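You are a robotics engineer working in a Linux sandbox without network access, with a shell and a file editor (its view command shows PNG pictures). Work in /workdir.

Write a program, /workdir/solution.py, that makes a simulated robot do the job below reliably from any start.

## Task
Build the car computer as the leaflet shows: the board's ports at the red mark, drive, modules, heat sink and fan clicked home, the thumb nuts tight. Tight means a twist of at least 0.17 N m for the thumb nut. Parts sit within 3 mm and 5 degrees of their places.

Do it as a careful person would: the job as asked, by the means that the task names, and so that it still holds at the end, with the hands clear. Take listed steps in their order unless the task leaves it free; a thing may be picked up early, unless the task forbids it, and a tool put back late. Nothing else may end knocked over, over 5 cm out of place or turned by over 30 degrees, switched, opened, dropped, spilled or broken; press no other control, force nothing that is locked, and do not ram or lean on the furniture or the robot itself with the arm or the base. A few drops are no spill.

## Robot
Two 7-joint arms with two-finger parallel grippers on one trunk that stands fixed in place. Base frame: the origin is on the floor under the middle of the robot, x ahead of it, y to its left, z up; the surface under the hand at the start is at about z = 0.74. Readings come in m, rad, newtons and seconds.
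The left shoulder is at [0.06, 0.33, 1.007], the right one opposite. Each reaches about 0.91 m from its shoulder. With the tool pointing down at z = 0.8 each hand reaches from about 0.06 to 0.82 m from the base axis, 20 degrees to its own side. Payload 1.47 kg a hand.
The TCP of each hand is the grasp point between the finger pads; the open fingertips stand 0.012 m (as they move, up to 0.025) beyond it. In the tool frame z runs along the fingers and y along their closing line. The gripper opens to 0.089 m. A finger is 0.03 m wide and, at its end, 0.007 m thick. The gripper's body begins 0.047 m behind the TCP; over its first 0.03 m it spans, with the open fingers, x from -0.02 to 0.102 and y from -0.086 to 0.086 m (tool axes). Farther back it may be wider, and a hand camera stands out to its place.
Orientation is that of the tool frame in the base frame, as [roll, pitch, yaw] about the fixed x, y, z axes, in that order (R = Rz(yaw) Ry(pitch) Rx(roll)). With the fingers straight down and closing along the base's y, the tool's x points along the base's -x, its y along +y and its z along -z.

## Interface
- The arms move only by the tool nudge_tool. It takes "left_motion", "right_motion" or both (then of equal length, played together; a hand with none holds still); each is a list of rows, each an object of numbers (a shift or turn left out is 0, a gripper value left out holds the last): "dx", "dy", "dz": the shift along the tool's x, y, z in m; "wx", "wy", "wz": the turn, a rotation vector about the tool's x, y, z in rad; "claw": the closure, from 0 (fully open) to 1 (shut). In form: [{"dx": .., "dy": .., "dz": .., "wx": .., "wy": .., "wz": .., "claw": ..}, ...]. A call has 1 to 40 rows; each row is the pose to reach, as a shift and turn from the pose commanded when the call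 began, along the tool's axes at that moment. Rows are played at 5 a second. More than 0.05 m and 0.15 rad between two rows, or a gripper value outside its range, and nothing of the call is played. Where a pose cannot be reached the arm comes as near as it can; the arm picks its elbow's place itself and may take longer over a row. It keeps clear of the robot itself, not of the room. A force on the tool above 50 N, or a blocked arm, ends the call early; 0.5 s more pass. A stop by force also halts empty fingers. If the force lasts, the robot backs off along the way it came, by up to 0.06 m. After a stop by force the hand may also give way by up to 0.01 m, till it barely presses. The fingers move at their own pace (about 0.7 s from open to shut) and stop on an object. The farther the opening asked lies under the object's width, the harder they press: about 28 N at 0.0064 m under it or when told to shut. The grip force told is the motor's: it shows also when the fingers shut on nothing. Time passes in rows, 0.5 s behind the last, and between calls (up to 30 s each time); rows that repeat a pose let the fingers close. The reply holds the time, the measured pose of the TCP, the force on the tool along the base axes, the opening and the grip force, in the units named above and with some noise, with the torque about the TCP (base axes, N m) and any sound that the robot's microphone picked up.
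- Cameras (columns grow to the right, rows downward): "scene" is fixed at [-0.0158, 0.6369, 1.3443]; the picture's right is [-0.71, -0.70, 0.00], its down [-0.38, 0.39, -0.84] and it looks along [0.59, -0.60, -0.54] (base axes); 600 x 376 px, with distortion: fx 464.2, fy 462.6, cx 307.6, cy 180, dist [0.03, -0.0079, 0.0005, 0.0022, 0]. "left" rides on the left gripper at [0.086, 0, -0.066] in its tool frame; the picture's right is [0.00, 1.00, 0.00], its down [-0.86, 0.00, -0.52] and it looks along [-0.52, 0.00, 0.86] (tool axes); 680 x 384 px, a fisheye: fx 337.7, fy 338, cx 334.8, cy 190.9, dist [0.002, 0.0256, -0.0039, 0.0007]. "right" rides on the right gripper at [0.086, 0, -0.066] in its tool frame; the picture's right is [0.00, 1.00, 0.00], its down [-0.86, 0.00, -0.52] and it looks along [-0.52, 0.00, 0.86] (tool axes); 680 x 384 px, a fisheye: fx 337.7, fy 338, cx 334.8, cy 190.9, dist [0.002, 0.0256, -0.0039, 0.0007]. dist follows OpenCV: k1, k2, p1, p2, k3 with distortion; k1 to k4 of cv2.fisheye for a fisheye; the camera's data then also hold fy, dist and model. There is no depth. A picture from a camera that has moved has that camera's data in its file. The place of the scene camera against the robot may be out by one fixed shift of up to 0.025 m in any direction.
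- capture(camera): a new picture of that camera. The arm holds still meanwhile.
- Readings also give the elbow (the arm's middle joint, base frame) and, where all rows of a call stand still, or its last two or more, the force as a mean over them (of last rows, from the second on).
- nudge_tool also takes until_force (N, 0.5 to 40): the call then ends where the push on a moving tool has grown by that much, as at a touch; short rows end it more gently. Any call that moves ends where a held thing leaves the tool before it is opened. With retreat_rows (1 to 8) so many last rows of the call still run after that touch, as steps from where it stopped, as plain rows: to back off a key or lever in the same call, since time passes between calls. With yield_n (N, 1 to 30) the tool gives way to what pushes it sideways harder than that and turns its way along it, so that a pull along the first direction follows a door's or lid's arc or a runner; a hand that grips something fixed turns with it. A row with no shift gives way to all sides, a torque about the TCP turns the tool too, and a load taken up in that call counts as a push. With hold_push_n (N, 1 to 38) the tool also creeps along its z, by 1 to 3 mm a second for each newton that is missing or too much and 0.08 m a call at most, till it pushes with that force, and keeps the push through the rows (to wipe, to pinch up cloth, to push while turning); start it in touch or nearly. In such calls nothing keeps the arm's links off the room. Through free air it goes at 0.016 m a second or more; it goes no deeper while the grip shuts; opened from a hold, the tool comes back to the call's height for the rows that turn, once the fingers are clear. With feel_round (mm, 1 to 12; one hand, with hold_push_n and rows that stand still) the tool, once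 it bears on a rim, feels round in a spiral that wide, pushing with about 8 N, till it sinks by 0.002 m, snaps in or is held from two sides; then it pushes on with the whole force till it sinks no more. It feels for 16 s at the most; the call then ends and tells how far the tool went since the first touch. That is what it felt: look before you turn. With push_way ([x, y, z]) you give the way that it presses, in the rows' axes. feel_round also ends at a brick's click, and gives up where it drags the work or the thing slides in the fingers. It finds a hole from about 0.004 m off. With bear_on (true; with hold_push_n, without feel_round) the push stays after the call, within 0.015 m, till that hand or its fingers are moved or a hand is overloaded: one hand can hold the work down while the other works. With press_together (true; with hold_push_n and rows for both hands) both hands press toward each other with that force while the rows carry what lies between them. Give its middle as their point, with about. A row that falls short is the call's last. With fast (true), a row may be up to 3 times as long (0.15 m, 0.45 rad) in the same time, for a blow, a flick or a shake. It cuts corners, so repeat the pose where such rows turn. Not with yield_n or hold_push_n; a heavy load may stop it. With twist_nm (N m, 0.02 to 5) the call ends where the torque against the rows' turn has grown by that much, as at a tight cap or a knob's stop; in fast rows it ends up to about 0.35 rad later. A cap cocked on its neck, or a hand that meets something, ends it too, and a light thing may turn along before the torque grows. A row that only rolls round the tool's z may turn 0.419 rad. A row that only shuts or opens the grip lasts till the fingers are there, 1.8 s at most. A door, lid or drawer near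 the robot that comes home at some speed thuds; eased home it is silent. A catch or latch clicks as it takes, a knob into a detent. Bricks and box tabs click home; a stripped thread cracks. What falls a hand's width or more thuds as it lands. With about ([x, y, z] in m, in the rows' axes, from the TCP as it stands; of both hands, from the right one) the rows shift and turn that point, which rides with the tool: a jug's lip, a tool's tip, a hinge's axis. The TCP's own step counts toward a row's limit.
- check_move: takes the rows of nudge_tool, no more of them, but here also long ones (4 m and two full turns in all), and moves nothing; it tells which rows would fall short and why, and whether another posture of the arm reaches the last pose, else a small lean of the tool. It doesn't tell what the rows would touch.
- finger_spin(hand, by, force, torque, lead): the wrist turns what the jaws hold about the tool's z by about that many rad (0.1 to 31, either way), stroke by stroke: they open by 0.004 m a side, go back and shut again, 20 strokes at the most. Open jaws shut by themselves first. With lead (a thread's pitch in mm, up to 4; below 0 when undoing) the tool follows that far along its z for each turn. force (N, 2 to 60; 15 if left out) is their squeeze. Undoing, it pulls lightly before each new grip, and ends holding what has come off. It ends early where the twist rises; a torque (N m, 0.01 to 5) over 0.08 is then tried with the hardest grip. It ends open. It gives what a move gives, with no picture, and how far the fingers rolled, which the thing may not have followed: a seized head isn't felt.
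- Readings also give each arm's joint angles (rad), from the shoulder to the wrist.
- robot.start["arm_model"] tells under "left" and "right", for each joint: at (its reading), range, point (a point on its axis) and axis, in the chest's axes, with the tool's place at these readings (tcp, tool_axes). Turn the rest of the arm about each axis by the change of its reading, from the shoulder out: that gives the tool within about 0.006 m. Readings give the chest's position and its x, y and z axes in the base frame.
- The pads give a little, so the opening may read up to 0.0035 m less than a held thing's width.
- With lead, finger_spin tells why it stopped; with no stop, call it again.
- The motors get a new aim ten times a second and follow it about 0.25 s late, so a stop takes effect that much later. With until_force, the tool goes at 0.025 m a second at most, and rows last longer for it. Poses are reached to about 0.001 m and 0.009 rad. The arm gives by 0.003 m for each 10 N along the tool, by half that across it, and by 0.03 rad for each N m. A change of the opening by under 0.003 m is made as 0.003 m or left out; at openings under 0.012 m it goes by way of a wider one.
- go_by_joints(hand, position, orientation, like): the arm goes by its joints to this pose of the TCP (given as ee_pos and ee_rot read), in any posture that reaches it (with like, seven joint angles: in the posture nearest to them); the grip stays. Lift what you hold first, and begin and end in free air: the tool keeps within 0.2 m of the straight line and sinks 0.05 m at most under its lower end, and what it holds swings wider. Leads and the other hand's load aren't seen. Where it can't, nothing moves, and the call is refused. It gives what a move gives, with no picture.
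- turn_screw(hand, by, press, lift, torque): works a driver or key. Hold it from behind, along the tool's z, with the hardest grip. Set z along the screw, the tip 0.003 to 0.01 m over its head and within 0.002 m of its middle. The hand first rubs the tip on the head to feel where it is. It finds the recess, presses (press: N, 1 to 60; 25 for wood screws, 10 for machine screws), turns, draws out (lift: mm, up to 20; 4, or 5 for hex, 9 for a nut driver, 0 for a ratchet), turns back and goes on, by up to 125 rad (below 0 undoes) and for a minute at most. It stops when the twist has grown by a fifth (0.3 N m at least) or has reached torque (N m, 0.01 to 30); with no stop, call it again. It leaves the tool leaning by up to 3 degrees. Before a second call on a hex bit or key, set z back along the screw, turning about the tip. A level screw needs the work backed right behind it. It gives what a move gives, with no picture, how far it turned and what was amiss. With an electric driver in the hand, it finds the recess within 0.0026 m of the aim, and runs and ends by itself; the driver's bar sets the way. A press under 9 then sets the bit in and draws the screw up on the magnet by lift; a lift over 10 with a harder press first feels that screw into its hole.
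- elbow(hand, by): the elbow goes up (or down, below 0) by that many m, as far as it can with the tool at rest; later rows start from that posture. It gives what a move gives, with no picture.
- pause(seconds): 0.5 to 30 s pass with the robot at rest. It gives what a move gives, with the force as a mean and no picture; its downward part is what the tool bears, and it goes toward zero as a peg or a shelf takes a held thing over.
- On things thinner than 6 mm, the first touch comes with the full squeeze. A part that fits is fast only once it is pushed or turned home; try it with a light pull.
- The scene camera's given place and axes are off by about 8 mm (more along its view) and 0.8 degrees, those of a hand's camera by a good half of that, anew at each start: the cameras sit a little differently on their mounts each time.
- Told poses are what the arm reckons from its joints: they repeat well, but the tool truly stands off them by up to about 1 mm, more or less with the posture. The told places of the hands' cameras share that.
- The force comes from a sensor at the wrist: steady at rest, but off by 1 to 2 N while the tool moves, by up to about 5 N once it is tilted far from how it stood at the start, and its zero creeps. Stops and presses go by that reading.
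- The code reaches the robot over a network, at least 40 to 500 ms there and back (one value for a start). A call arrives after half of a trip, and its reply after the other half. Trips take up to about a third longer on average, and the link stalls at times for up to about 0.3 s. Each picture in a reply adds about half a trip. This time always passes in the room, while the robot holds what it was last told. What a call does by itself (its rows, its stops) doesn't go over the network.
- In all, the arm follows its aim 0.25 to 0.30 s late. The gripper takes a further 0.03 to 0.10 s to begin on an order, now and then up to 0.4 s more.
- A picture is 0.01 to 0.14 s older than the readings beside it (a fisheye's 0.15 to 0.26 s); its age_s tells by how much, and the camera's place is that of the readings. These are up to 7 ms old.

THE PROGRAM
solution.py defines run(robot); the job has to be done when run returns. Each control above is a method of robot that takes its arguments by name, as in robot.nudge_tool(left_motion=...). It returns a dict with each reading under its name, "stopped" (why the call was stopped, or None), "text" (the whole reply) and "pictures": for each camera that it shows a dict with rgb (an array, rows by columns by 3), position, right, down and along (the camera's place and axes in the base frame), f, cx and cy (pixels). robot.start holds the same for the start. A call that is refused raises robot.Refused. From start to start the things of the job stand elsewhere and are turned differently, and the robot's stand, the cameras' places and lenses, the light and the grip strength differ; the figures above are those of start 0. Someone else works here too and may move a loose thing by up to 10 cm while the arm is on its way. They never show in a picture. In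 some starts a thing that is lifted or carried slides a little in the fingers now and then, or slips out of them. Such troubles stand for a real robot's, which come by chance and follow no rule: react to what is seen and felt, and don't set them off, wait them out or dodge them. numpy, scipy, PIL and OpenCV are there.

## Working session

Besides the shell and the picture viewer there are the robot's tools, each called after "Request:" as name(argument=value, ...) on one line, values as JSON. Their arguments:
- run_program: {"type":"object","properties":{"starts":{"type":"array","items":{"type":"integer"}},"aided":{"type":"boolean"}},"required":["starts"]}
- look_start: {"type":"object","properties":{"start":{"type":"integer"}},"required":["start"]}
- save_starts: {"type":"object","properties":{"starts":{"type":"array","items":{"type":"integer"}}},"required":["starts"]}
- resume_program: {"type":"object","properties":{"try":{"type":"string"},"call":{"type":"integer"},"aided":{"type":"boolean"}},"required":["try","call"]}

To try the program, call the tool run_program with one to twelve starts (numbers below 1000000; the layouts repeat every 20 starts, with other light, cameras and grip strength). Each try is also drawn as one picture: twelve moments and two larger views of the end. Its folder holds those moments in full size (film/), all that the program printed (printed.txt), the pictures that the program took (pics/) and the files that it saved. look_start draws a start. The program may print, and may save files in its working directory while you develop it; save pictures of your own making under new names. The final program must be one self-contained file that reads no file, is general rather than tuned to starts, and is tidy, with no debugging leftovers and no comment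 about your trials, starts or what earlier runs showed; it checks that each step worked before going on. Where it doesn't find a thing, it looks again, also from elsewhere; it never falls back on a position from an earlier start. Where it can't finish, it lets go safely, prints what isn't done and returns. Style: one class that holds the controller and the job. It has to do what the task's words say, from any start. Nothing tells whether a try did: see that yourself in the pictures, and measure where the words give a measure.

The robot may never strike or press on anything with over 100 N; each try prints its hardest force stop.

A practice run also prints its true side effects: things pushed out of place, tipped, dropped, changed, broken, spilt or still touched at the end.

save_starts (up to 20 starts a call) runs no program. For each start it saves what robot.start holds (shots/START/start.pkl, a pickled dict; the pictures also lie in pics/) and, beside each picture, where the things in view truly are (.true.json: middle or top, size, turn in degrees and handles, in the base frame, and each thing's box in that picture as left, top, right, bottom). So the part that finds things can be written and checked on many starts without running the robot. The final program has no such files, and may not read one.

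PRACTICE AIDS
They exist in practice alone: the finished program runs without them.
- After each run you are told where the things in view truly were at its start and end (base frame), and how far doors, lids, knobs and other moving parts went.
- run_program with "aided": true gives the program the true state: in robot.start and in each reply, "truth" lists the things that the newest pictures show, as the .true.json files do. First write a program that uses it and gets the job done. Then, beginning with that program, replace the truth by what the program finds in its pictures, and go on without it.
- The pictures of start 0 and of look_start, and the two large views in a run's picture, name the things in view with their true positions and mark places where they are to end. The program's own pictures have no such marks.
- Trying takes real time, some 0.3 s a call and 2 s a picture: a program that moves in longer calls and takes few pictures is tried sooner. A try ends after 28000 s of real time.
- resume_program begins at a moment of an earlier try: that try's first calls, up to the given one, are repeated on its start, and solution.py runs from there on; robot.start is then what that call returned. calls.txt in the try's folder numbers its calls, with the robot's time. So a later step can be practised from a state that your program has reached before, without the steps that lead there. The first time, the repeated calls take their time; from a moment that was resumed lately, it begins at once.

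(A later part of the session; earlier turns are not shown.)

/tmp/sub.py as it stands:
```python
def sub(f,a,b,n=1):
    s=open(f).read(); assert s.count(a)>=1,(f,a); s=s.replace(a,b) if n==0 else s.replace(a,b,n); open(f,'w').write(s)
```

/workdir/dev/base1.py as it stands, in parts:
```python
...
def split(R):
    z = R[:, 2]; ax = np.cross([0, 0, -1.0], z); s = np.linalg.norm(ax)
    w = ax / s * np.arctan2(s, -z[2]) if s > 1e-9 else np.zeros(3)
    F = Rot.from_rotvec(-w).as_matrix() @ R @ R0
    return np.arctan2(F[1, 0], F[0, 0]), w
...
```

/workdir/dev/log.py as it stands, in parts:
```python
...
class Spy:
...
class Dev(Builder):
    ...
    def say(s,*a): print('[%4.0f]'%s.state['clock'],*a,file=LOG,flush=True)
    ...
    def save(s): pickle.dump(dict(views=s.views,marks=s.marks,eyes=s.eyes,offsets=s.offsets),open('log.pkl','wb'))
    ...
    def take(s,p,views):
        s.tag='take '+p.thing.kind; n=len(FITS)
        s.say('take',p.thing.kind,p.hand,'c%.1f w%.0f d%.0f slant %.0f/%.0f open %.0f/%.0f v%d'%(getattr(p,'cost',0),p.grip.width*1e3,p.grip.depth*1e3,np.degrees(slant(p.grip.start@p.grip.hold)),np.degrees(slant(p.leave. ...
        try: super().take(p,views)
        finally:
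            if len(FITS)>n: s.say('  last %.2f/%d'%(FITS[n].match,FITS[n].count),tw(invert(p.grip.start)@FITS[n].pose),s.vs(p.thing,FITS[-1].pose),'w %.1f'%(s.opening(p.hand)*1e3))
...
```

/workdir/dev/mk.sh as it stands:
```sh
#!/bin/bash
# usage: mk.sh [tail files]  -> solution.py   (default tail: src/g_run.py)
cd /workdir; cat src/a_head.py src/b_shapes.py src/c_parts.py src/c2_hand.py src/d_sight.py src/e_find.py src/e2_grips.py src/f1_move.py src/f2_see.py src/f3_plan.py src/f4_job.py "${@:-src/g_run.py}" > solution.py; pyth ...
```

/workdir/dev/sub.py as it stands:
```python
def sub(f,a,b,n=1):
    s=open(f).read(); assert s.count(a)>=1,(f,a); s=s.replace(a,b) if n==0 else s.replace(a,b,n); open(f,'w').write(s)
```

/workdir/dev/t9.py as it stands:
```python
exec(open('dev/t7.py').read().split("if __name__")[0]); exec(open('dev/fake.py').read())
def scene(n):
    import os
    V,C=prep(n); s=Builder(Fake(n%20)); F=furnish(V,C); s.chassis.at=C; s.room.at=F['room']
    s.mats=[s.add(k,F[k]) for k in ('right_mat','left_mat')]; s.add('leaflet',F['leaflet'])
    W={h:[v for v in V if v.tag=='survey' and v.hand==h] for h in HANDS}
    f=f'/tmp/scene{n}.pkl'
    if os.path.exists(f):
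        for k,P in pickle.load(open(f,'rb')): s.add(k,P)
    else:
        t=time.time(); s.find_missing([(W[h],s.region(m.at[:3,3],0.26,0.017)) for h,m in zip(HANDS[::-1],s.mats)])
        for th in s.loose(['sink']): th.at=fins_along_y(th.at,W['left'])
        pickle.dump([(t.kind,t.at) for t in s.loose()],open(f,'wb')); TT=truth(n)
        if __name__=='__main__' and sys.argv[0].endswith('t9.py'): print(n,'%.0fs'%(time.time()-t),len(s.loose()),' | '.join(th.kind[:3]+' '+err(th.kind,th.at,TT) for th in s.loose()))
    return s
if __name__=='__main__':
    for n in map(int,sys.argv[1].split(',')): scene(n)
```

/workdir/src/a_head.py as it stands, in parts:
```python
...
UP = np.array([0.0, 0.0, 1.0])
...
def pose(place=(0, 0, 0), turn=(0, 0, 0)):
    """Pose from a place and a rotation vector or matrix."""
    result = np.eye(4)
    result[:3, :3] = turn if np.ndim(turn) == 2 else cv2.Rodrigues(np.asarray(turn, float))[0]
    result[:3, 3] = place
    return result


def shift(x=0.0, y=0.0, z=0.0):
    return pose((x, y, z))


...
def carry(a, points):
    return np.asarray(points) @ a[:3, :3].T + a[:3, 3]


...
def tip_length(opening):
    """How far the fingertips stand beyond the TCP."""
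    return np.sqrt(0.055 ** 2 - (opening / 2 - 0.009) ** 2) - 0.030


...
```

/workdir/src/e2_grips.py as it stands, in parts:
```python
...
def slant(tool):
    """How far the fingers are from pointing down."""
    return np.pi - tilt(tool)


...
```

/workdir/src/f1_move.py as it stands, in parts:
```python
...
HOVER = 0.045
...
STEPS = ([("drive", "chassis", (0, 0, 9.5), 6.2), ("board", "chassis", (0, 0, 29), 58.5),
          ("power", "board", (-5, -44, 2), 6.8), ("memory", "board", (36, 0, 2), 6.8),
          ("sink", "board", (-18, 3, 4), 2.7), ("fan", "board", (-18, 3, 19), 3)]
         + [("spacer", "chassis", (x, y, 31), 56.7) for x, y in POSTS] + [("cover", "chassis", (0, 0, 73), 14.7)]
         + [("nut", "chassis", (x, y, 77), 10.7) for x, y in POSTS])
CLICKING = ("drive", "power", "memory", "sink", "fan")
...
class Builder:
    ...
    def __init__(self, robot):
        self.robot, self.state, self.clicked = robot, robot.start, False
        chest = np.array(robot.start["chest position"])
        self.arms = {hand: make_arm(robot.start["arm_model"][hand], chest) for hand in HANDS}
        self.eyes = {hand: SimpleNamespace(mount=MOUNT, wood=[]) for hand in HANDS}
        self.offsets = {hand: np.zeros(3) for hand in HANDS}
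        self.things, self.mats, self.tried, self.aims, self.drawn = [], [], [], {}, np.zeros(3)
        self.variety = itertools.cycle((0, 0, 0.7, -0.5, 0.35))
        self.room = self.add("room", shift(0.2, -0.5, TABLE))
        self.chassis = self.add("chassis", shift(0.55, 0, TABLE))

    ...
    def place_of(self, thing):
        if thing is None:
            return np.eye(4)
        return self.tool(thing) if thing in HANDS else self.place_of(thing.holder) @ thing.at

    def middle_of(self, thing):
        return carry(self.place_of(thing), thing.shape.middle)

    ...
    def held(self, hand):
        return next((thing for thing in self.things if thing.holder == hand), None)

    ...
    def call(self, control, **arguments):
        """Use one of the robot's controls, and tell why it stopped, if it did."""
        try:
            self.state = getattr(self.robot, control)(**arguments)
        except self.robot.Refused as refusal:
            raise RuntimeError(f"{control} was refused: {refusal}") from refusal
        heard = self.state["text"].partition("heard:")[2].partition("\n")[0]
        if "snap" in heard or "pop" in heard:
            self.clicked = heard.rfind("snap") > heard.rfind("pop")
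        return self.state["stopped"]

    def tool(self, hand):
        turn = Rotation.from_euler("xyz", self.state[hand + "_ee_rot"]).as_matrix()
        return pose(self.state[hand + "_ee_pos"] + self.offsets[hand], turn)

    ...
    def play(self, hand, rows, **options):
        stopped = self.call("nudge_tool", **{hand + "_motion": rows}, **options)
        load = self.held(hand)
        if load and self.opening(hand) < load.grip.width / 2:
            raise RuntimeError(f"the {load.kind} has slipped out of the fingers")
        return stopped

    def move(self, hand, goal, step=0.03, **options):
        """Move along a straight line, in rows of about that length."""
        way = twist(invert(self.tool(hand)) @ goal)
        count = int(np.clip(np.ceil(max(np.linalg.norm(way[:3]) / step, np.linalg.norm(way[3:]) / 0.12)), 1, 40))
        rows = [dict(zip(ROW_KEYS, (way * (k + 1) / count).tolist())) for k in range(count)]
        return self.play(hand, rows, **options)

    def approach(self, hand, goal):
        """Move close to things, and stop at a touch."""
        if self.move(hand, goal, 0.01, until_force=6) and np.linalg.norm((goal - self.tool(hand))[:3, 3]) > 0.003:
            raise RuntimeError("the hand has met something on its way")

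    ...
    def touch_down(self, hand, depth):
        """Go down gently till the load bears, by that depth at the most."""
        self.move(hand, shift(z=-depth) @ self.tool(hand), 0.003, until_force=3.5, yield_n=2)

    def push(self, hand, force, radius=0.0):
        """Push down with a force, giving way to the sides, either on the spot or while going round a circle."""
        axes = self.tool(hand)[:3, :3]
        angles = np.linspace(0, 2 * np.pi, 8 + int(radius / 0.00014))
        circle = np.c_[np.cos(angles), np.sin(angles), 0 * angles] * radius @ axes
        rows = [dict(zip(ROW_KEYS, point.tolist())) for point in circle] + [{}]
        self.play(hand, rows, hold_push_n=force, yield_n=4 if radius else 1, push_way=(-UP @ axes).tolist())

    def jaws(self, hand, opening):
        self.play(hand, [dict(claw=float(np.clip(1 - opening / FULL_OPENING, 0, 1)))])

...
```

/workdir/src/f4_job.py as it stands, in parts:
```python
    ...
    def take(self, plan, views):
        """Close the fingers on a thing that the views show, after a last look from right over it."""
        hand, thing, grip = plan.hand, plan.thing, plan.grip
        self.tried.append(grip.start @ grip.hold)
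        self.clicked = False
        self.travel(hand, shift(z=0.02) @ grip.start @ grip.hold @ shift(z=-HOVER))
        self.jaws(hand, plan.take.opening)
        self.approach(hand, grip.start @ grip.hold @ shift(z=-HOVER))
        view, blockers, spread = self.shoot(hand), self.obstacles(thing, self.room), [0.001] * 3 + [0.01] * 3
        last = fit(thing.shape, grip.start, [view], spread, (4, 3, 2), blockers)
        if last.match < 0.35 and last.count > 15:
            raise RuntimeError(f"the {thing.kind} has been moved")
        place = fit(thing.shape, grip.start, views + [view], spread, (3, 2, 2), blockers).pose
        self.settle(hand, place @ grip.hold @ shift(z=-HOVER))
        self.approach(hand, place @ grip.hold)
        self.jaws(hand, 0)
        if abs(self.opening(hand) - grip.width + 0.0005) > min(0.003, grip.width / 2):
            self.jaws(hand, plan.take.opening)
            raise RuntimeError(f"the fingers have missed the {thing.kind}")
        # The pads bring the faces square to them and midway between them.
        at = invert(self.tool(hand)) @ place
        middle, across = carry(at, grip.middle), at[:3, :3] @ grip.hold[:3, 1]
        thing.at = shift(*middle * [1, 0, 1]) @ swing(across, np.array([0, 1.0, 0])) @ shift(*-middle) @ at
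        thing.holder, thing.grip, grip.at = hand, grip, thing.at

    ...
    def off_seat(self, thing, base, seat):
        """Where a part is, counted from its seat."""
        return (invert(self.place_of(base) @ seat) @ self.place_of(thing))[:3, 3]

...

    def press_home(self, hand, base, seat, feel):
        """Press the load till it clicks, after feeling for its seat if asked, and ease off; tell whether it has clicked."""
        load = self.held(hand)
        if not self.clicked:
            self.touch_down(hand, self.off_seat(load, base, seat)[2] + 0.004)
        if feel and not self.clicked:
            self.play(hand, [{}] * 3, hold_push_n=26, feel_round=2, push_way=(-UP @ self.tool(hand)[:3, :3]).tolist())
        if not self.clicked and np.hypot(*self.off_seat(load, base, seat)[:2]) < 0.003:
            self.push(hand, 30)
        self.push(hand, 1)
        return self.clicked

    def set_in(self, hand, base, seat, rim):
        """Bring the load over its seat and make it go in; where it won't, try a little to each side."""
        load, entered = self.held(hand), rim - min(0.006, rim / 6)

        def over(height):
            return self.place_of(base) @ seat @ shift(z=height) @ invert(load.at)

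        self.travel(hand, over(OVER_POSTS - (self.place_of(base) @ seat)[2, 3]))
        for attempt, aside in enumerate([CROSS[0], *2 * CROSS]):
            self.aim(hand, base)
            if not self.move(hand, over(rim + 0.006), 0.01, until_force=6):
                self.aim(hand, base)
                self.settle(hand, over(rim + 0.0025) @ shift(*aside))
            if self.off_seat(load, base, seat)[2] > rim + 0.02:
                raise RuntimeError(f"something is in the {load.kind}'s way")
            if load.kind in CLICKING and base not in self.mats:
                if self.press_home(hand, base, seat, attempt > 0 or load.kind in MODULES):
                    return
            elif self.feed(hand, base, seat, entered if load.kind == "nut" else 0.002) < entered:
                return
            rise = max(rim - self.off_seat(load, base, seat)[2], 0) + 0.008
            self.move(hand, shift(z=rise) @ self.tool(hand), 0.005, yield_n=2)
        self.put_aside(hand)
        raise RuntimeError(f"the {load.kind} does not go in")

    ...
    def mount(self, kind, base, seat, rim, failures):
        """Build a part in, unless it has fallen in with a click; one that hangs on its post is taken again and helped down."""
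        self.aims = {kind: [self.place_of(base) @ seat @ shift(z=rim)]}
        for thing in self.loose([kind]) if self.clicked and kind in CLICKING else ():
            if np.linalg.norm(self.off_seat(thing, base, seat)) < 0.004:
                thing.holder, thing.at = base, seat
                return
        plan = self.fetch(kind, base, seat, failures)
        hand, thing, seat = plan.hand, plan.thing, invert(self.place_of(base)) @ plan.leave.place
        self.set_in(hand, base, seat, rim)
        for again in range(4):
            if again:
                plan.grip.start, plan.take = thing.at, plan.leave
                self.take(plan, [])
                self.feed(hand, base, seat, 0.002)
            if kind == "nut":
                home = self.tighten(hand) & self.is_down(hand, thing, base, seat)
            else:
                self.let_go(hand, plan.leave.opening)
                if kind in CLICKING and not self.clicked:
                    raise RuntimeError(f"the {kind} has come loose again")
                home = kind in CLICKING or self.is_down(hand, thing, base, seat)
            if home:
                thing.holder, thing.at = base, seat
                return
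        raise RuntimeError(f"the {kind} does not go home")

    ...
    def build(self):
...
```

```bash
cd /workdir; python3 - <<'E'
exec(open('dev/sub.py').read())
sub('src/f1_move.py','self.robot, self.state, self.clicked = robot, robot.start, False','self.robot, self.state, self.sound = robot, robot.start, ""')
sub('src/f1_move.py','''        """Use one of the robot's controls, and tell why it stopped, if it did."""''','''        """Use one of the robot's controls, listen for a catch taking or letting go, and tell why it stopped, if it did."""''')
sub('src/f1_move.py','''            self.clicked = heard.rfind("snap") > heard.rfind("pop")''','''            self.sound = max("snap", "pop", key=heard.rfind)''')
sub('src/f1_move.py','''    def jaws(self, hand, opening):''','''    def press(self, hand):
        """Press down firmly, and ease off by steps, or the arm would pull as it springs back."""
        for force in (12, 30, 12, 3):
            self.push(hand, force)

    def jaws(self, hand, opening):''')
sub('src/f4_job.py','self.clicked = False','self.sound = ""')
s=open('src/f4_job.py').read(); a=s.index('    def press_home('); b=s.index('    def set_in(')
s=s[:a]+'''    def press_in(self, hand, base, seat, rim, feel):
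        """Press the load into its seat, after feeling for that if asked; tell whether it has clicked or gone in deep."""
        load = self.held(hand)
        if not self.sound:
            self.touch_down(hand, self.off_seat(load, base, seat)[2] + 0.004)
        if feel and not self.sound:
            self.play(hand, [{}] * 3, hold_push_n=26, feel_round=2, push_way=(-UP @ self.tool(hand)[:3, :3]).tolist())
        if not self.sound and np.hypot(*self.off_seat(load, base, seat)[:2]) < 0.003:
            self.press(hand)
        off = self.off_seat(load, base, seat)
        return bool(self.sound) or np.hypot(*off[:2]) < 0.0015 and off[2] < rim - 0.004

    def press_on_top(self, hand, thing):
        """Press a part that stands in its seat home with the tips of the shut fingers."""
        top = self.middle_of(thing) + thing.shape.half[2] * UP
        self.jaws(hand, 0)
        self.approach(hand, pose(top + 0.01 * UP, self.tool(hand)[:3, :3]) @ shift(z=-tip_length(0)))
        self.touch_down(hand, 0.016)
        self.press(hand)
        self.move(hand, shift(z=HOVER) @ self.tool(hand), 0.015)
        if self.sound != "snap":
            raise RuntimeError(f"the {thing.kind} does not click home")

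'''+s[b:]
open('src/f4_job.py','w').write(s)
sub('src/f4_job.py','self.press_home(hand, base, seat, attempt','self.press_in(hand, base, seat, rim, attempt')
sub('src/f4_job.py','if self.clicked and kind in CLICKING else ()','if self.sound == "snap" and kind in CLICKING else ()')
sub('src/f4_job.py','''                if kind in CLICKING and not self.clicked:
                    raise RuntimeError(f"the {kind} has come loose again")
''','''                if kind in CLICKING and self.sound != "snap":
                    self.press_on_top(hand, thing)
''')
E
grep -n "clicked\|press_home" src/*.py dev/*.py | cut -c1-140; cat dev/drop.py; cat src/e_find.py | sed -n 1,60p
```

```text
src/f4_job.py:92:        """Press the load into its seat, after feeling for that if asked; tell whether it has clicked or gone in deep."""

# drop test: the first carry of each step loses its load at a random moment
TRIES=4; CAP=3000
class Drop(Dev):
    armed=None; rng=None; done=0
    def mount(s,kind,base,seat,rim,f):
        if s.rng is None: s.rng=np.random.default_rng(int(abs(s.chassis.at[0,3])*1e6))
        s.arm_next=f==0 and s.rng.random()<dict(board=0.6,spacer=0.6,nut=0.6).get(kind,1); s.armed=None
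        super().mount(kind,base,seat,rim,f)
        if kind=='nut':
            t=[t for t in s.mounted() if t.at is s.lastseat][0]; t.at=t.at@shift(z=0.008)
    def set_in(s,h,base,seat,rim): s.lastseat=seat; super().set_in(h,base,seat,rim)
    def tighten(s,h):
        nut=s.held(h); s.push(h,3); s.put(nut,s.place_of(nut),None); s.call('finger_spin',hand=h,by=5,lead=1.0,torque=NUT_TORQUE); s.move(h,shift(z=HOVER)@s.tool(h),0.015); return True
    def is_down(s,h,t,base,seat): return super().is_down(h,t,base,seat) or t.kind=='nut'
    def lose(s,h):
        load=s.held(h); s.say('DROP',load.kind,s.armed,'foot %.0f'%((lowest(load.shape,s.place_of(load))-TABLE)*1e3),s.middle_of(load)*1e3,'chassis frame',carry(invert(s.chassis.at),s.middle_of(load))*1e3); s.armed=None
        c=float(1-(load.grip.width+0.006)/FULL_OPENING); s.call('nudge_tool',**{h+'_motion':[dict(claw=max(c,0))]}); s.call('nudge_tool',**{h+'_motion':[dict(claw=1.0)]})
        if s.opening(h)<load.grip.width/2: raise RuntimeError('dropped')
        s.say('  (still held)')
    def pick_up(s,plan,views):
        super().pick_up(plan,views)
        if s.arm_next:
            s.arm_next=False; s.armed=s.rng.choice(['lift','rise','way','over'],p=[.15,.2,.45,.2]); h=plan.hand
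            if s.armed=='rise': s.move(h,shift(z=s.rng.uniform(0.01,0.06))@s.tool(h))
            if s.armed in('lift','rise'): s.lose(h)
    def call(s,control,**k):
        if control=='go_by_joints' and s.armed=='way' and s.held(k['hand']):
            h=k['hand']; q=s.joints(h)+(np.array(k['like'])-s.joints(h))*s.rng.uniform(0.05,0.95); T=forward(s.arms[h],q)[0]
            super().call(control,hand=h,position=(T[:3,3]-s.offsets[h]).tolist(),orientation=Rotation.from_matrix(T[:3,:3]).as_euler('xyz').tolist(),like=q.tolist()); s.lose(h)
        return super().call(control,**k)
    def measure_load(s,v,load):
        if s.armed=='over': s.lose(load.holder)
        super().measure_load(v,load)
    def put_back(s): pass
def run(robot):
    s=Drop(Spy(robot))
    try: s.build()
    except TimeUp: s.say('TIME UP')
    finally: s.say('END'); s.save()


# ---------------------------------------------------------------- finding things by their colours

# A colour is a set of bounds: weights on lightness, redness and blueness against the table's wood, and the least sum.
COOL, WARM, PALE, DEEP, LIGHT, DARK = (0, -1, 1), (0, 1, -1), (0, 1, 1), (0, -1, -1), (0.5, 0, 0), (-0.5, 0, 0)
COLOURS = dict(
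    red=[((0, 1, 0.5), 0.33)], green=[(DEEP, 0.18), (COOL, 0.1)], yellow=[(DEEP, 0.2), (WARM, 0.3)],
    blue=[(COOL, 0.75), ((0, 0, 1), 0.42)], grey=[(COOL, 0.28), (WARM, -0.75), (PALE, -0.12)],
    glass=[(COOL, 0.12), (WARM, -0.42), (PALE, -0.12), (DARK, 0.0), (LIGHT, -0.45)],
    white=[(COOL, 0.15), (WARM, -0.6), (PALE, -0.12), (LIGHT, -0.25)], black=[(DARK, 0.35), (COOL, 0.05)],
    ivory=[(COOL, 0.08), (WARM, -0.6), (PALE, -0.12), (LIGHT, -0.35)],
    metal=[(COOL, 0.12), (WARM, -0.7), (PALE, -0.15)], chip=[(DARK, 0.42)], contacts=[(DEEP, 0.15), (WARM, -0.12)],
    brown=[(WARM, -0.15), (COOL, -0.4), (DARK, 0.1), ((0, 2, 2), 0.06)],
    bare=[(WARM, -0.15), ((0, -2, -2), -0.06), (LIGHT, -0.35)],
    wood=[(WARM, -0.15), (COOL, -0.5), (PALE, -0.17), (DEEP, -0.27)])
KEY_COLOUR = dict(chassis="grey", drive="blue", board="green", power="yellow", memory="green", sink="black",
                  fan="blue", spacer="red", cover="glass", nut="yellow")
KEY_ON_TOP = dict(KEY_COLOUR, memory="chip")
SIMILAR = dict(black=["black", "chip", "dull"], chip=["black", "dull"], yellow=["yellow", "gold"], glass=["glass", "grey"])
ON_SIDE = [spin(x=np.pi / 2), spin(x=-np.pi / 2)]
RESTS = dict(power=ON_SIDE, memory=[spin(y=np.pi / 2)], spacer=ON_SIDE[:1], nut=[ON_SIDE[0], spin(x=0.8), spin(x=np.pi)],
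             fan=ON_SIDE[:1], sink=ON_SIDE[:1] + [spin(y=np.pi / 2)])
# The poses that a part's own is easily taken for.
MIX_UPS = dict(power=[shift(x=step * MM) for step in (-15, -7, 7, 15)], memory=[shift(y=step * MM) for step in (-15, -7, 7, 15)],
               nut=[shift(z=0.021) @ spin(x=np.pi)])
ROUND = ("spacer", "nut")
MODULES = ("power", "memory")
TABLE = 0.74
CELL = 0.004


def tones(view):
    logs = np.log(cv2.GaussianBlur(view.image, (0, 0), 0.8) + 8)
    return np.dstack([logs[..., 1], logs[..., 0] - logs[..., 1], logs[..., 2] - logs[..., 1]])


def learn_wood(view):
    """Note how the bare table looks to this camera."""
    tone = tones(view)[::4, ::4].reshape(-1, 3)
    tone = tone[(np.abs(tone[:, 1] - 0.23) < 0.12) & (np.abs(tone[:, 2] + 0.35) < 0.15)]
    if len(tone) > 2000 or not view.eye.wood:
        view.eye.wood.append(np.median(tone[tone[:, 0] >= np.percentile(tone[:, 0], 60)], axis=0))


def colour_maps(view, colours, blockers):
    """How well each pixel shows each colour; a last layer tells where the view is free."""
    tone = tones(view) - np.median(view.eye.wood, axis=0).astype(np.float32)
    layers = [np.min([np.clip((tone @ np.float32(w) - least) / 0.16 + 0.5, 0, 1) for w, least in COLOURS[c]], axis=0)
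              for c in colours]
    rows, columns = tone.shape[:2]
    pixels = np.stack(np.meshgrid(np.arange(2, columns, 4), np.arange(2, rows, 4)), -1)
    camera = camera_of(view)
    rays = to_rays(view, pixels.reshape(-1, 2)) @ camera[:3, :3].T
    covered = hidden([(gripper_shape(view.opening), view.tool), *blockers], camera[:3, 3], camera[:3, 3] + 2 * rays)
    free = cv2.resize(cv2.erode((~covered).reshape(pixels.shape[:2]).astype(np.float32), None), (columns, rows))
    free[[0, -1]] = free[:, [0, -1]] = 0
    return np.dstack([layer * free for layer in layers] + [free])
```

```bash
cd /workdir; sed -n 60,262p src/e_find.py
```

```text
@functools.lru_cache(maxsize=None)
def probes(kind, key):
    """Points on a thing's faces with their normals and colours, most of them of the key colour."""
    shape, random, found = SHAPES[kind], np.random.default_rng(1), {}
    for colour, is_round, low, high in zip(shape.colours, shape.round, shape.low, shape.high):
        half = (high - low) / 2
        areas = np.prod(half) / half
        axis = random.choice(3, 300, p=areas / areas.sum())
        normals = np.eye(3)[axis] * random.choice([-1, 1], (300, 1))
        points = np.where(normals != 0, normals, random.uniform(-0.92, 0.92, (300, 3)))
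        if is_round:
            normals[axis < 2] = points[axis < 2] = unit(points[axis < 2] * [1, 1, 0])
            points[axis < 2, 2] = random.uniform(-0.92, 0.92, np.sum(axis < 2))
        keep = np.hypot(*points.T[:2]) < (1.01 if is_round else 2)
        points = (low + high) / 2 + points * half
        keep &= clearance(shape, points + 0.6 * MM * normals) > 0.59 * MM
        keep &= (normals[:, 2] > -0.5) | (kind in RESTS)
        if colour in COLOURS:
            found.setdefault(colour, []).extend(np.c_[points, normals][keep])
    share = {colour: 60 if colour == key else 24 for colour in found}
    rows = np.vstack([random.permutation(found[colour])[:share[colour]] for colour in found])
    layer = np.concatenate([[k] * min(share[colour], len(found[colour])) for k, colour in enumerate(found)])
    return SimpleNamespace(kind=kind, points=rows[:, :3], normals=rows[:, 3:], layer=layer, colours=[*found, "wood"],
                           key=list(found).index(key))


def lowest(shape, places):
    """Height of the shape's lowest point in each pose."""
    slope, half = places[..., 2, None, :3], (shape.high - shape.low) / 2
    flat = np.where(shape.round, np.hypot(slope[..., 0], slope[..., 1]) * half[:, 0],
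                    np.sum(np.abs(slope[..., :2]) * half[:, :2], -1))
    depth = np.sum(slope * (shape.low + half), -1) - flat - np.abs(slope[..., 2]) * half[:, 2]
    return places[..., 2, 3] + depth.min(-1)


def colour_score(probe, places, views, maps, detail=1.0):
    """For each pose, how well the pictures show the thing's colours there, and its ground around it."""
    shape, key = SHAPES[probe.kind], probe.key
    turns, origins = places[:, :3, :3].transpose(0, 2, 1), places[:, None, :3, 3]
    angles = (np.arange(24) + 0.5) * np.pi / 12
    ring = np.c_[np.cos(angles), np.sin(angles), 0 * angles]
    if probe.kind in RESTS:
        ring = shape.middle[None] @ turns + origins + ring * (shape.radius + 6 * MM)
        ring[..., 2] = lowest(shape, places)[:, None]
    else:
        half = shape.half + 10 * MM
        ring = (shape.middle * [1, 1, 0] + half * ring / np.abs(ring).max(1, keepdims=True)) @ turns + origins
    points = np.concatenate([probe.points @ turns + origins, ring], 1).astype(np.float32)
    normals = np.concatenate([probe.normals @ turns, np.broadcast_to(UP, ring.shape)], 1)
    layer = np.r_[probe.layer, [len(probe.colours) - 1] * 24]
    shown = seen = 0
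    for view, layers in zip(views, maps):
        facing = np.clip(3 * np.sum(normals * unit(camera_of(view)[:3, 3] - points), -1), 0, 1)
        column, row = np.clip(np.rint(project(view, points)), 0, np.array(layers.shape[1::-1]) - 1).astype(int).T
        shown, seen = shown + facing * layers[row.T, column.T, layer], seen + facing * layers[row.T, column.T, -1]
    groups = np.eye(len(probe.colours))[layer]
    share = shown @ groups / (seen @ groups + 0.15 * groups.sum(0))
    weights = np.full(len(probe.colours), detail)
    weights[[key, -1]] = 2, 1.5
    return (np.exp(np.log(share + 0.15) @ weights / weights.sum()) - 0.15) * np.minimum(1, 4 * share[:, key])


def jiggle(places, pivot, scale, random):
    """Copies of the poses, shifted and turned at random about a point of the thing."""
    steps = random.normal(size=(len(places), 6)) * scale
    moved = places.copy()
    moved[:, :3, :3] = Rotation.from_rotvec(steps[:, 3:]).as_matrix() @ places[:, :3, :3]
    moved[:, :3, 3] += steps[:, :3] + (places - moved)[:, :3, :3] @ pivot
    return moved


def propose(probe, views, maps, region, askew=False):
    """Likely poses of a thing, the best first, with its middle and its foot between the region's two corners."""
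    shape, random = SHAPES[probe.kind], np.random.default_rng(len(views))
    key, pivot, size = probe.key, shape.middle, 2 * shape.radius
    rests, (low, high), loose = np.array([np.eye(4)] * 2 + RESTS.get(probe.kind, [])), region, probe.kind != "chassis"

    def score(places, detail):
        spots = np.c_[(places[:, :3, :3] @ pivot + places[:, :3, 3])[:, :2], lowest(shape, places)]
        outside = np.abs(np.clip(spots, low - 0.002, high + 0.002) - spots).sum(1)
        return colour_score(probe, places, views, maps, detail) - 20 * outside

    seeds = []
    for view, layers in zip(views, maps):
        pixels = np.argwhere(layers[..., key] > 0.6)[:, ::-1]
        spots = on_level(view, pixels, (low[2] + high[2]) / 2)[:, :2]
        border = size / 2 + high[2] - low[2]
        keep = np.all((spots > low[:2] - border) & (spots < high[:2] + border), 1)
        if keep.sum() > 3:
            _, cell, crowd = np.unique(spots[keep] // size @ [1, 1000], return_inverse=True, return_counts=True)
            odds, count = 1 / np.maximum(crowd[cell], 20), 6000 // len(views)
            places = jiggle(rests[random.integers(len(rests), size=count)], pivot, [0, 0, 0, 0, 0, 100], random)
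            if askew:
                places, count = np.concatenate([places, jiggle(places, pivot, [0, 0, 0, 0.4, 0.4, 0], random)]), 2 * count
            places[:, 2, 3] += random.uniform(low[2], high[2], count) - lowest(shape, places)
            anchors = np.einsum("nij,nj->ni", places[:, :3, :3], random.choice(probe.points[probe.layer == key], count))
            chosen = random.choice(pixels[keep], count, p=odds / odds.sum())
            places[:, :3, 3] = on_level(view, chosen, places[:, 2, 3] + anchors[:, 2]) - anchors
            seeds.append(places)
    if not seeds:
        return []
    places = np.concatenate(seeds)
    scores = score(places, 0.3)
    scale = np.array([0.1 * size, 0.1 * size, 0.004 * loose, 0.12 * loose, 0.12 * loose, 0.25])
    for shrink, count in zip((1, 0.7, 0.5, 0.4, 0.3, 0.2, 0.15, 0.1), (24, 24, 16, 16, 12, 12, 12, 12)):
        best = places[distinct(places, scores, pivot, 0.3 * size, count)]
        brood = jiggle(np.repeat(best, 50, axis=0), pivot, scale * shrink, random)
        places = np.concatenate([brood] + [best @ spin(z=k * np.pi / 2) for k in range(4)])
        scores = score(places, 1.3 - shrink)
    best = distinct(places, scores, pivot, 0.3 * size, 8)
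    return [places[k] for k in best if scores[k] > max(0.15, 0.6 * scores.max())]


def distinct(places, scores, pivot, apart, count):
    """Indices of the best poses; of those near one another only a few, and only if they are turned differently."""
    middles, scores, chosen = places[:, :3, :3] @ pivot + places[:, :3, 3], scores.copy(), []
    for _ in range(count):
        k = int(np.argmax(scores))
        close = np.linalg.norm(middles - middles[k], axis=1) < apart
        alike = np.sum(places[:, :3, :3] * places[k, :3, :3], (1, 2)) > 2.5
        scores[close] -= 0.12
        scores[close & alike] = -np.inf
        chosen.append(k)
    return chosen


def at_rest(kind, place, rests):
    """The poses near this one in which a thing lies on the table, a mat or its rails in one of the given ways."""
    ups, up = [rest[2, :3] for rest in rests], place[2, :3]
    if kind in ROUND:
        ups = [np.r_[unit(up[:2] + 1e-6) * np.hypot(*other[:2]), other[2]] for other in ups]
    middle = carry(place, SHAPES[kind].middle)
    place = shift(*middle) @ swing(place[:3, :3] @ max(ups, key=up.dot), UP) @ shift(*-middle) @ place
    foot = lowest(SHAPES[kind], place) - TABLE
    return [shift(z=height - foot) @ place for height in (0, 0.008, 0.017) if abs(height - foot) < 0.0115]


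def on_table(place):
    return shift(*place[:2, 3], TABLE) @ spin(z=heading(place))


def is_borne(kind, place, ground):
    """Whether a thing in this pose stands on something, and not in it."""
    points = carry(place, SHAPES[kind].points)
    if np.mean(distance_from(ground, points + 0.003 * UP) < 0) > 0.05:
        return False
    return points[:, 2].min() < TABLE + 0.002 or gap([(SHAPES[kind], shift(z=-0.0015) @ place)], ground, MM) < 0


def fit_level(kind, place, views, blockers, reaches):
    """Fit a thing that can only slide and turn on the level."""
    axes = place[2, :3] ** 2
    spread = np.r_[0.0006 * axes + 0.01 * (1 - axes), 0.2 * axes + 0.004 * (1 - axes)]
    return fit(SHAPES[kind], place, views, spread, reaches, blockers)


def measure(kind, place, views, blockers, reaches=(6, 4, 3, 2, 2)):
    """Fit a loose thing; it is taken to be at rest on a level, unless the pictures say otherwise."""
    free = fit(SHAPES[kind], place, views, [0.01, 0.01, 0.01, 0.2, 0.2, 0.2], reaches, blockers)
    starts = at_rest(kind, free.pose, [np.eye(4), *RESTS.get(kind, [])])
    if tilt(free.pose) > 0.1:
        starts += at_rest(kind, place, [np.eye(4)])
    starts = [start for start in starts if is_borne(kind, start, blockers)]
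    free.match *= 0.93
    return max([free] + [fit_level(kind, start, views, blockers, reaches) for start in starts], key=lambda r: r.match)


def look_alikes(colour, others):
    """Those pieces of the other things that have about this colour."""
    pieces = []
    for shape, place in others:
        same = np.isin(shape.colours, SIMILAR.get(colour, colour))
        if same.any():
            piece = dict(vars(shape), low=shape.low[same] - MM, high=shape.high[same] + MM, round=shape.round[same])
            pieces.append((SimpleNamespace(**piece), place))
    return pieces


def detect(kind, views, region, others, ground, hints, on_top):
    """The ways in which the views may show a thing of this kind among the others, or on top of them, the best first."""
    key = (KEY_ON_TOP if on_top else KEY_COLOUR)[kind]
    probe = probes(kind, key)
    maps = [colour_maps(view, probe.colours, look_alikes(key, others) if on_top else others) for view in views]
    for layers in maps if on_top else ():
        layers[..., -2] = layers[..., -1] - layers[..., probe.key]

    def rate(place):
        result = measure(kind, place, views, others + ground, (8, 6, 4, 3, 2, 2))
        result.score = result.match * np.sqrt(max(colour_score(probe, result.pose[None], views, maps)[0], 0))
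        return result

    results = sorted(map(rate, [*hints, *propose(probe, views, maps, region, on_top)]), key=lambda result: -result.score)
    results += [rate(result.pose @ other) for result in results[:2] for other in MIX_UPS.get(kind, [])]
    return sorted(results, key=lambda result: -result.score)


def from_above(views, colours, points):
    """How well the views show each of the colours at a grid of points; zero where none of them sees it."""
    seen = sum(sample(colour_maps(view, colours, []), project(view, points)) for view in views)
    return np.moveaxis(seen[..., :-1] / (seen[..., -1:] + 0.1), -1, 0)
```

```bash
cd /workdir; python3 - <<'E'
import pickle,glob,re,numpy as np
from types import SimpleNamespace
NAMES={'computer chassis':'chassis','main board':'board','clear cover':'cover','red spacer':'spacer','disk drive':'drive','heat sink':'sink','cooling fan':'fan','memory module':'memory','power module':'power','thumb nut':'nut'}
out={}
for d in sorted(glob.glob('runs/014*')+glob.glob('runs/019*')+glob.glob('runs/023*')):
    try: L=pickle.load(open(d+'/log.pkl','rb'))['views']
    except Exception as e: continue
    kind=None; lines=open(d+'/dev.txt').read().split('\n')
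    for i,l in enumerate(lines):
        m=re.search(r'===== (\w+)',l)
        if m: kind=m.group(1)
        if 'TROUBLE' in l and re.search('slipped|left the tool|dropped',l):
            t=float(l[1:5]); forced='dropped' in l or any('DROP' in x for x in lines[i-4:i])
            if kind in('spacer','nut'): out.setdefault((kind,forced),[]).append('.'); continue
            T=[x for v in L if t<v['clock']<t+45 for x in v['truth'] if NAMES.get(x['name'])==kind]
            out.setdefault((kind,forced),[]).append('%s:t%d z%.0f'%(d[-2:],T[0].get('tilt',0),(T[0]['centre'][2]-.74)*1e3) if T else d[-2:]+':?')
for k in sorted(out): print(k,len(out[k]),' | '.join(x for x in out[k] if x!='.'))
E
```

```text
('board', False) 2 47:t0 z26 | 93:t0 z26
('board', True) 6 62:t31 z63 | 65:t0 z26 | 71:t11 z24 | 73:t43 z53 | 77:t7 z25 | 78:t11 z22
('cover', True) 9 60:t0 z84 | 64:t16 z27 | 65:t0 z84 | 68:t0 z84 | 69:t0 z28 | 71:t0 z28 | 73:t35 z77 | 77:t0 z99 | 78:t0 z84
('drive', False) 2 60:t0 z20 | 94:t7 z16
('drive', True) 11 60:t8 z17 | 62:t0 z15 | 64:t0 z15 | 65:t0 z13 | 68:t0 z13 | 69:t0 z13 | 71:t152 z25 | 72:t5 z16 | 73:t0 z13 | 77:t0 z13 | 78:t0 z13
('fan', True) 9 60:t12 z10 | 64:t0 z6 | 68:t13 z12 | 69:t0 z14 | 71:t10 z10 | 72:t0 z56 | 73:t165 z11 | 77:t0 z14 | 78:t0 z14
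('memory', False) 1 53:t102 z16
('memory', True) 10 60:t59 z41 | 64:t1 z53 | 65:t90 z2 | 68:t4 z52 | 69:t1 z53 | 71:t0 z23 | 72:t8 z46 | 73:t164 z56 | 77:t14 z23 | 78:t15 z23
('nut', False) 6 
('nut', True) 4 
('power', False) 1 41:t91 z5
('power', True) 10 60:t8 z27 | 64:t178 z26 | 65:t91 z5 | 68:t92 z43 | 69:t13 z55 | 71:t91 z10 | 72:t0 z63 | 73:t92 z43 | 77:t103 z10 | 78:t3 z54
('sink', False) 5 46:t0 z17 | 65:t18 z16 | 72:t0 z17 | 72:t0 z17 | 78:t0 z17
('sink', True) 9 60:t18 z17 | 64:t44 z31 | 65:t26 z19 | 68:t1 z18 | 69:t0 z17 | 71:t0 z17 | 72:t0 z17 | 73:t9 z14 | 77:t0 z23
('spacer', False) 4 
('spacer', True) 25 
```

```bash
cd /workdir
cat dev/sm.sh; sed -n 1,60p dev/smoke.py | cut -c1-220; bash dev/sm.sh 20 23 2>&1 | tail -12
```

```text
export OMP_NUM_THREADS=1; while [ $# -gt 0 ]; do (python3 dev/smoke.py $1 > /tmp/a.txt 2>&1 & python3 dev/smoke.py $2 > /tmp/b.txt 2>&1; wait); for f in a b; do echo "-- $1"; grep -v "^\[ *[0-9]*\]   \|inspect\|=====\|take [a-z]* [a-z]* c[01]" /tmp/$f.txt | cut -c1-120 | head -14; shift; done; done
exec(open('dev/t9.py').read().rsplit("if __name__",1)[0])
n=int(sys.argv[1]); s0=scene(n)
exec(open('dev/log.py').read().replace("open('dev.txt','w')","sys.stdout").replace("'log.pkl'","'/tmp/log.pkl'"))
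def _fit(shape,place,*a,**k): return SimpleNamespace(pose=place,match=0.8,count=100)
def _detect(kind,views,region,others,ground,hints=(),top=0): return [SimpleNamespace(pose=h,match=.8,score=.8) for h in hints[:1]]
def fins_along_y(p,v): return p
class F2(Fake):
    def set(s,h,T,q): super().set(h,T,q); s.r['text']=''; s.r['clock']+=1; return s.r
    def nudge_tool(s,**k):
        import io,contextlib
        with contextlib.redirect_stdout(io.StringIO()): super().nudge_tool(**k)
        h='left' if 'left_motion' in k else 'right'
        if k[h+'_motion'][0].get('claw')==1: s.r[h+'_gripper_width']=W[0]
        if k.get('hold_push_n',0)>20: s.r['text']='heard: snap'
        return s.r
    def go_by_joints(s,hand,position,orientation,like): return s.set(hand,pose(position,Rotation.from_euler('xyz',orientation).as_matrix()),like)
    def finger_spin(s,**k): s.r=dict(s.r,stopped='the torque'); return s.r
    def elbow(s,**k): return s.r
W=[0]
class S(Dev):
    def take(s,p,v): W[0]=p.grip.width; super().take(p,v)
    def get_to_know(s):
        s.things,s.mats,s.room,s.chassis=s0.things,s0.mats,s0.room,s0.chassis
        for h in HANDS: s.eyes[h].wood=[np.array([5,.23,-.35])]; s.park(h)
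    def chassis_places(s,*a): return []
S(Spy(F2(n%20))).build()
[   4] take chassis left c5.6 w62 d5 slant 0/0 open 67/67 v0
[  15] SLIDE chassis True [-40.  10.   0.]
[  15] look_round [610.2  55.4 787. ] v 1
[  60] take board left c6.8 w10 d4 slant 7/11 open 24/24 v11
[  89] take power left c6.6 w44 d6 slant 45/45 open 58/58 v17
[  98] put [469.2 255.4 740. ] t0
[ 300] take spacer right c2.3 w14 d15 slant 0/0 open 28/22 v53
[ 362] take cover right c3.4 w48 d13 slant 11/11 open 62/62 v65
[ 487] put [ 544.2 -119.6  748. ] t0
[ 528] take cover left c2.0 w48 d15 slant 0/0 open 62/56 v97
[ 537] SLIDE cover True [0. 0. 0.]
The computer is built.
```

```bash
cd /workdir; cat > dev/toptest.py <<'E'

# test: parts are only entered while held, and pressed home from the top
del STEPS[6:]
class Top(Dev):
    def mount(s,kind,base,seat,rim,f): s.f=f; super().mount(kind,base,seat,rim,f)
    def press_in(s,h,base,seat,rim,feel):
        if s.f: return super().press_in(h,base,seat,rim,feel)
        s.touch_down(h,s.off_seat(s.held(h),base,seat)[2]+0.004); s.push(h,6); s.push(h,2); return True
    def press_on_top(s,h,t):
        s.say('TOP',t.kind,'slant %.0f'%np.degrees(slant(s.tool(h)))); s.top=(t,)
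        try: super().press_on_top(h,t)
        finally: s.top=None
    top=None
    def where(s,tag,h):
        if not s.top: return super().where(tag,h)
        t,b,seat=s.cur; tip=carry(s.tool(h),tip_length(0)*UP)-carry(s.place_of(b)@seat,t.shape.middle+t.shape.half*UP)
        s.say('    top',tag,tip*1e3,'F',np.array(s.state[h+'_force']))
    def put_back(s): pass
def run(robot):
    s=Top(Spy(robot))
    try: s.build()
    except TimeUp: s.say('TIME UP')
    finally: s.say('END'); s.save()
E
dev/mk.sh dev/log.py dev/toptest.py
```

```text
(no output)
```

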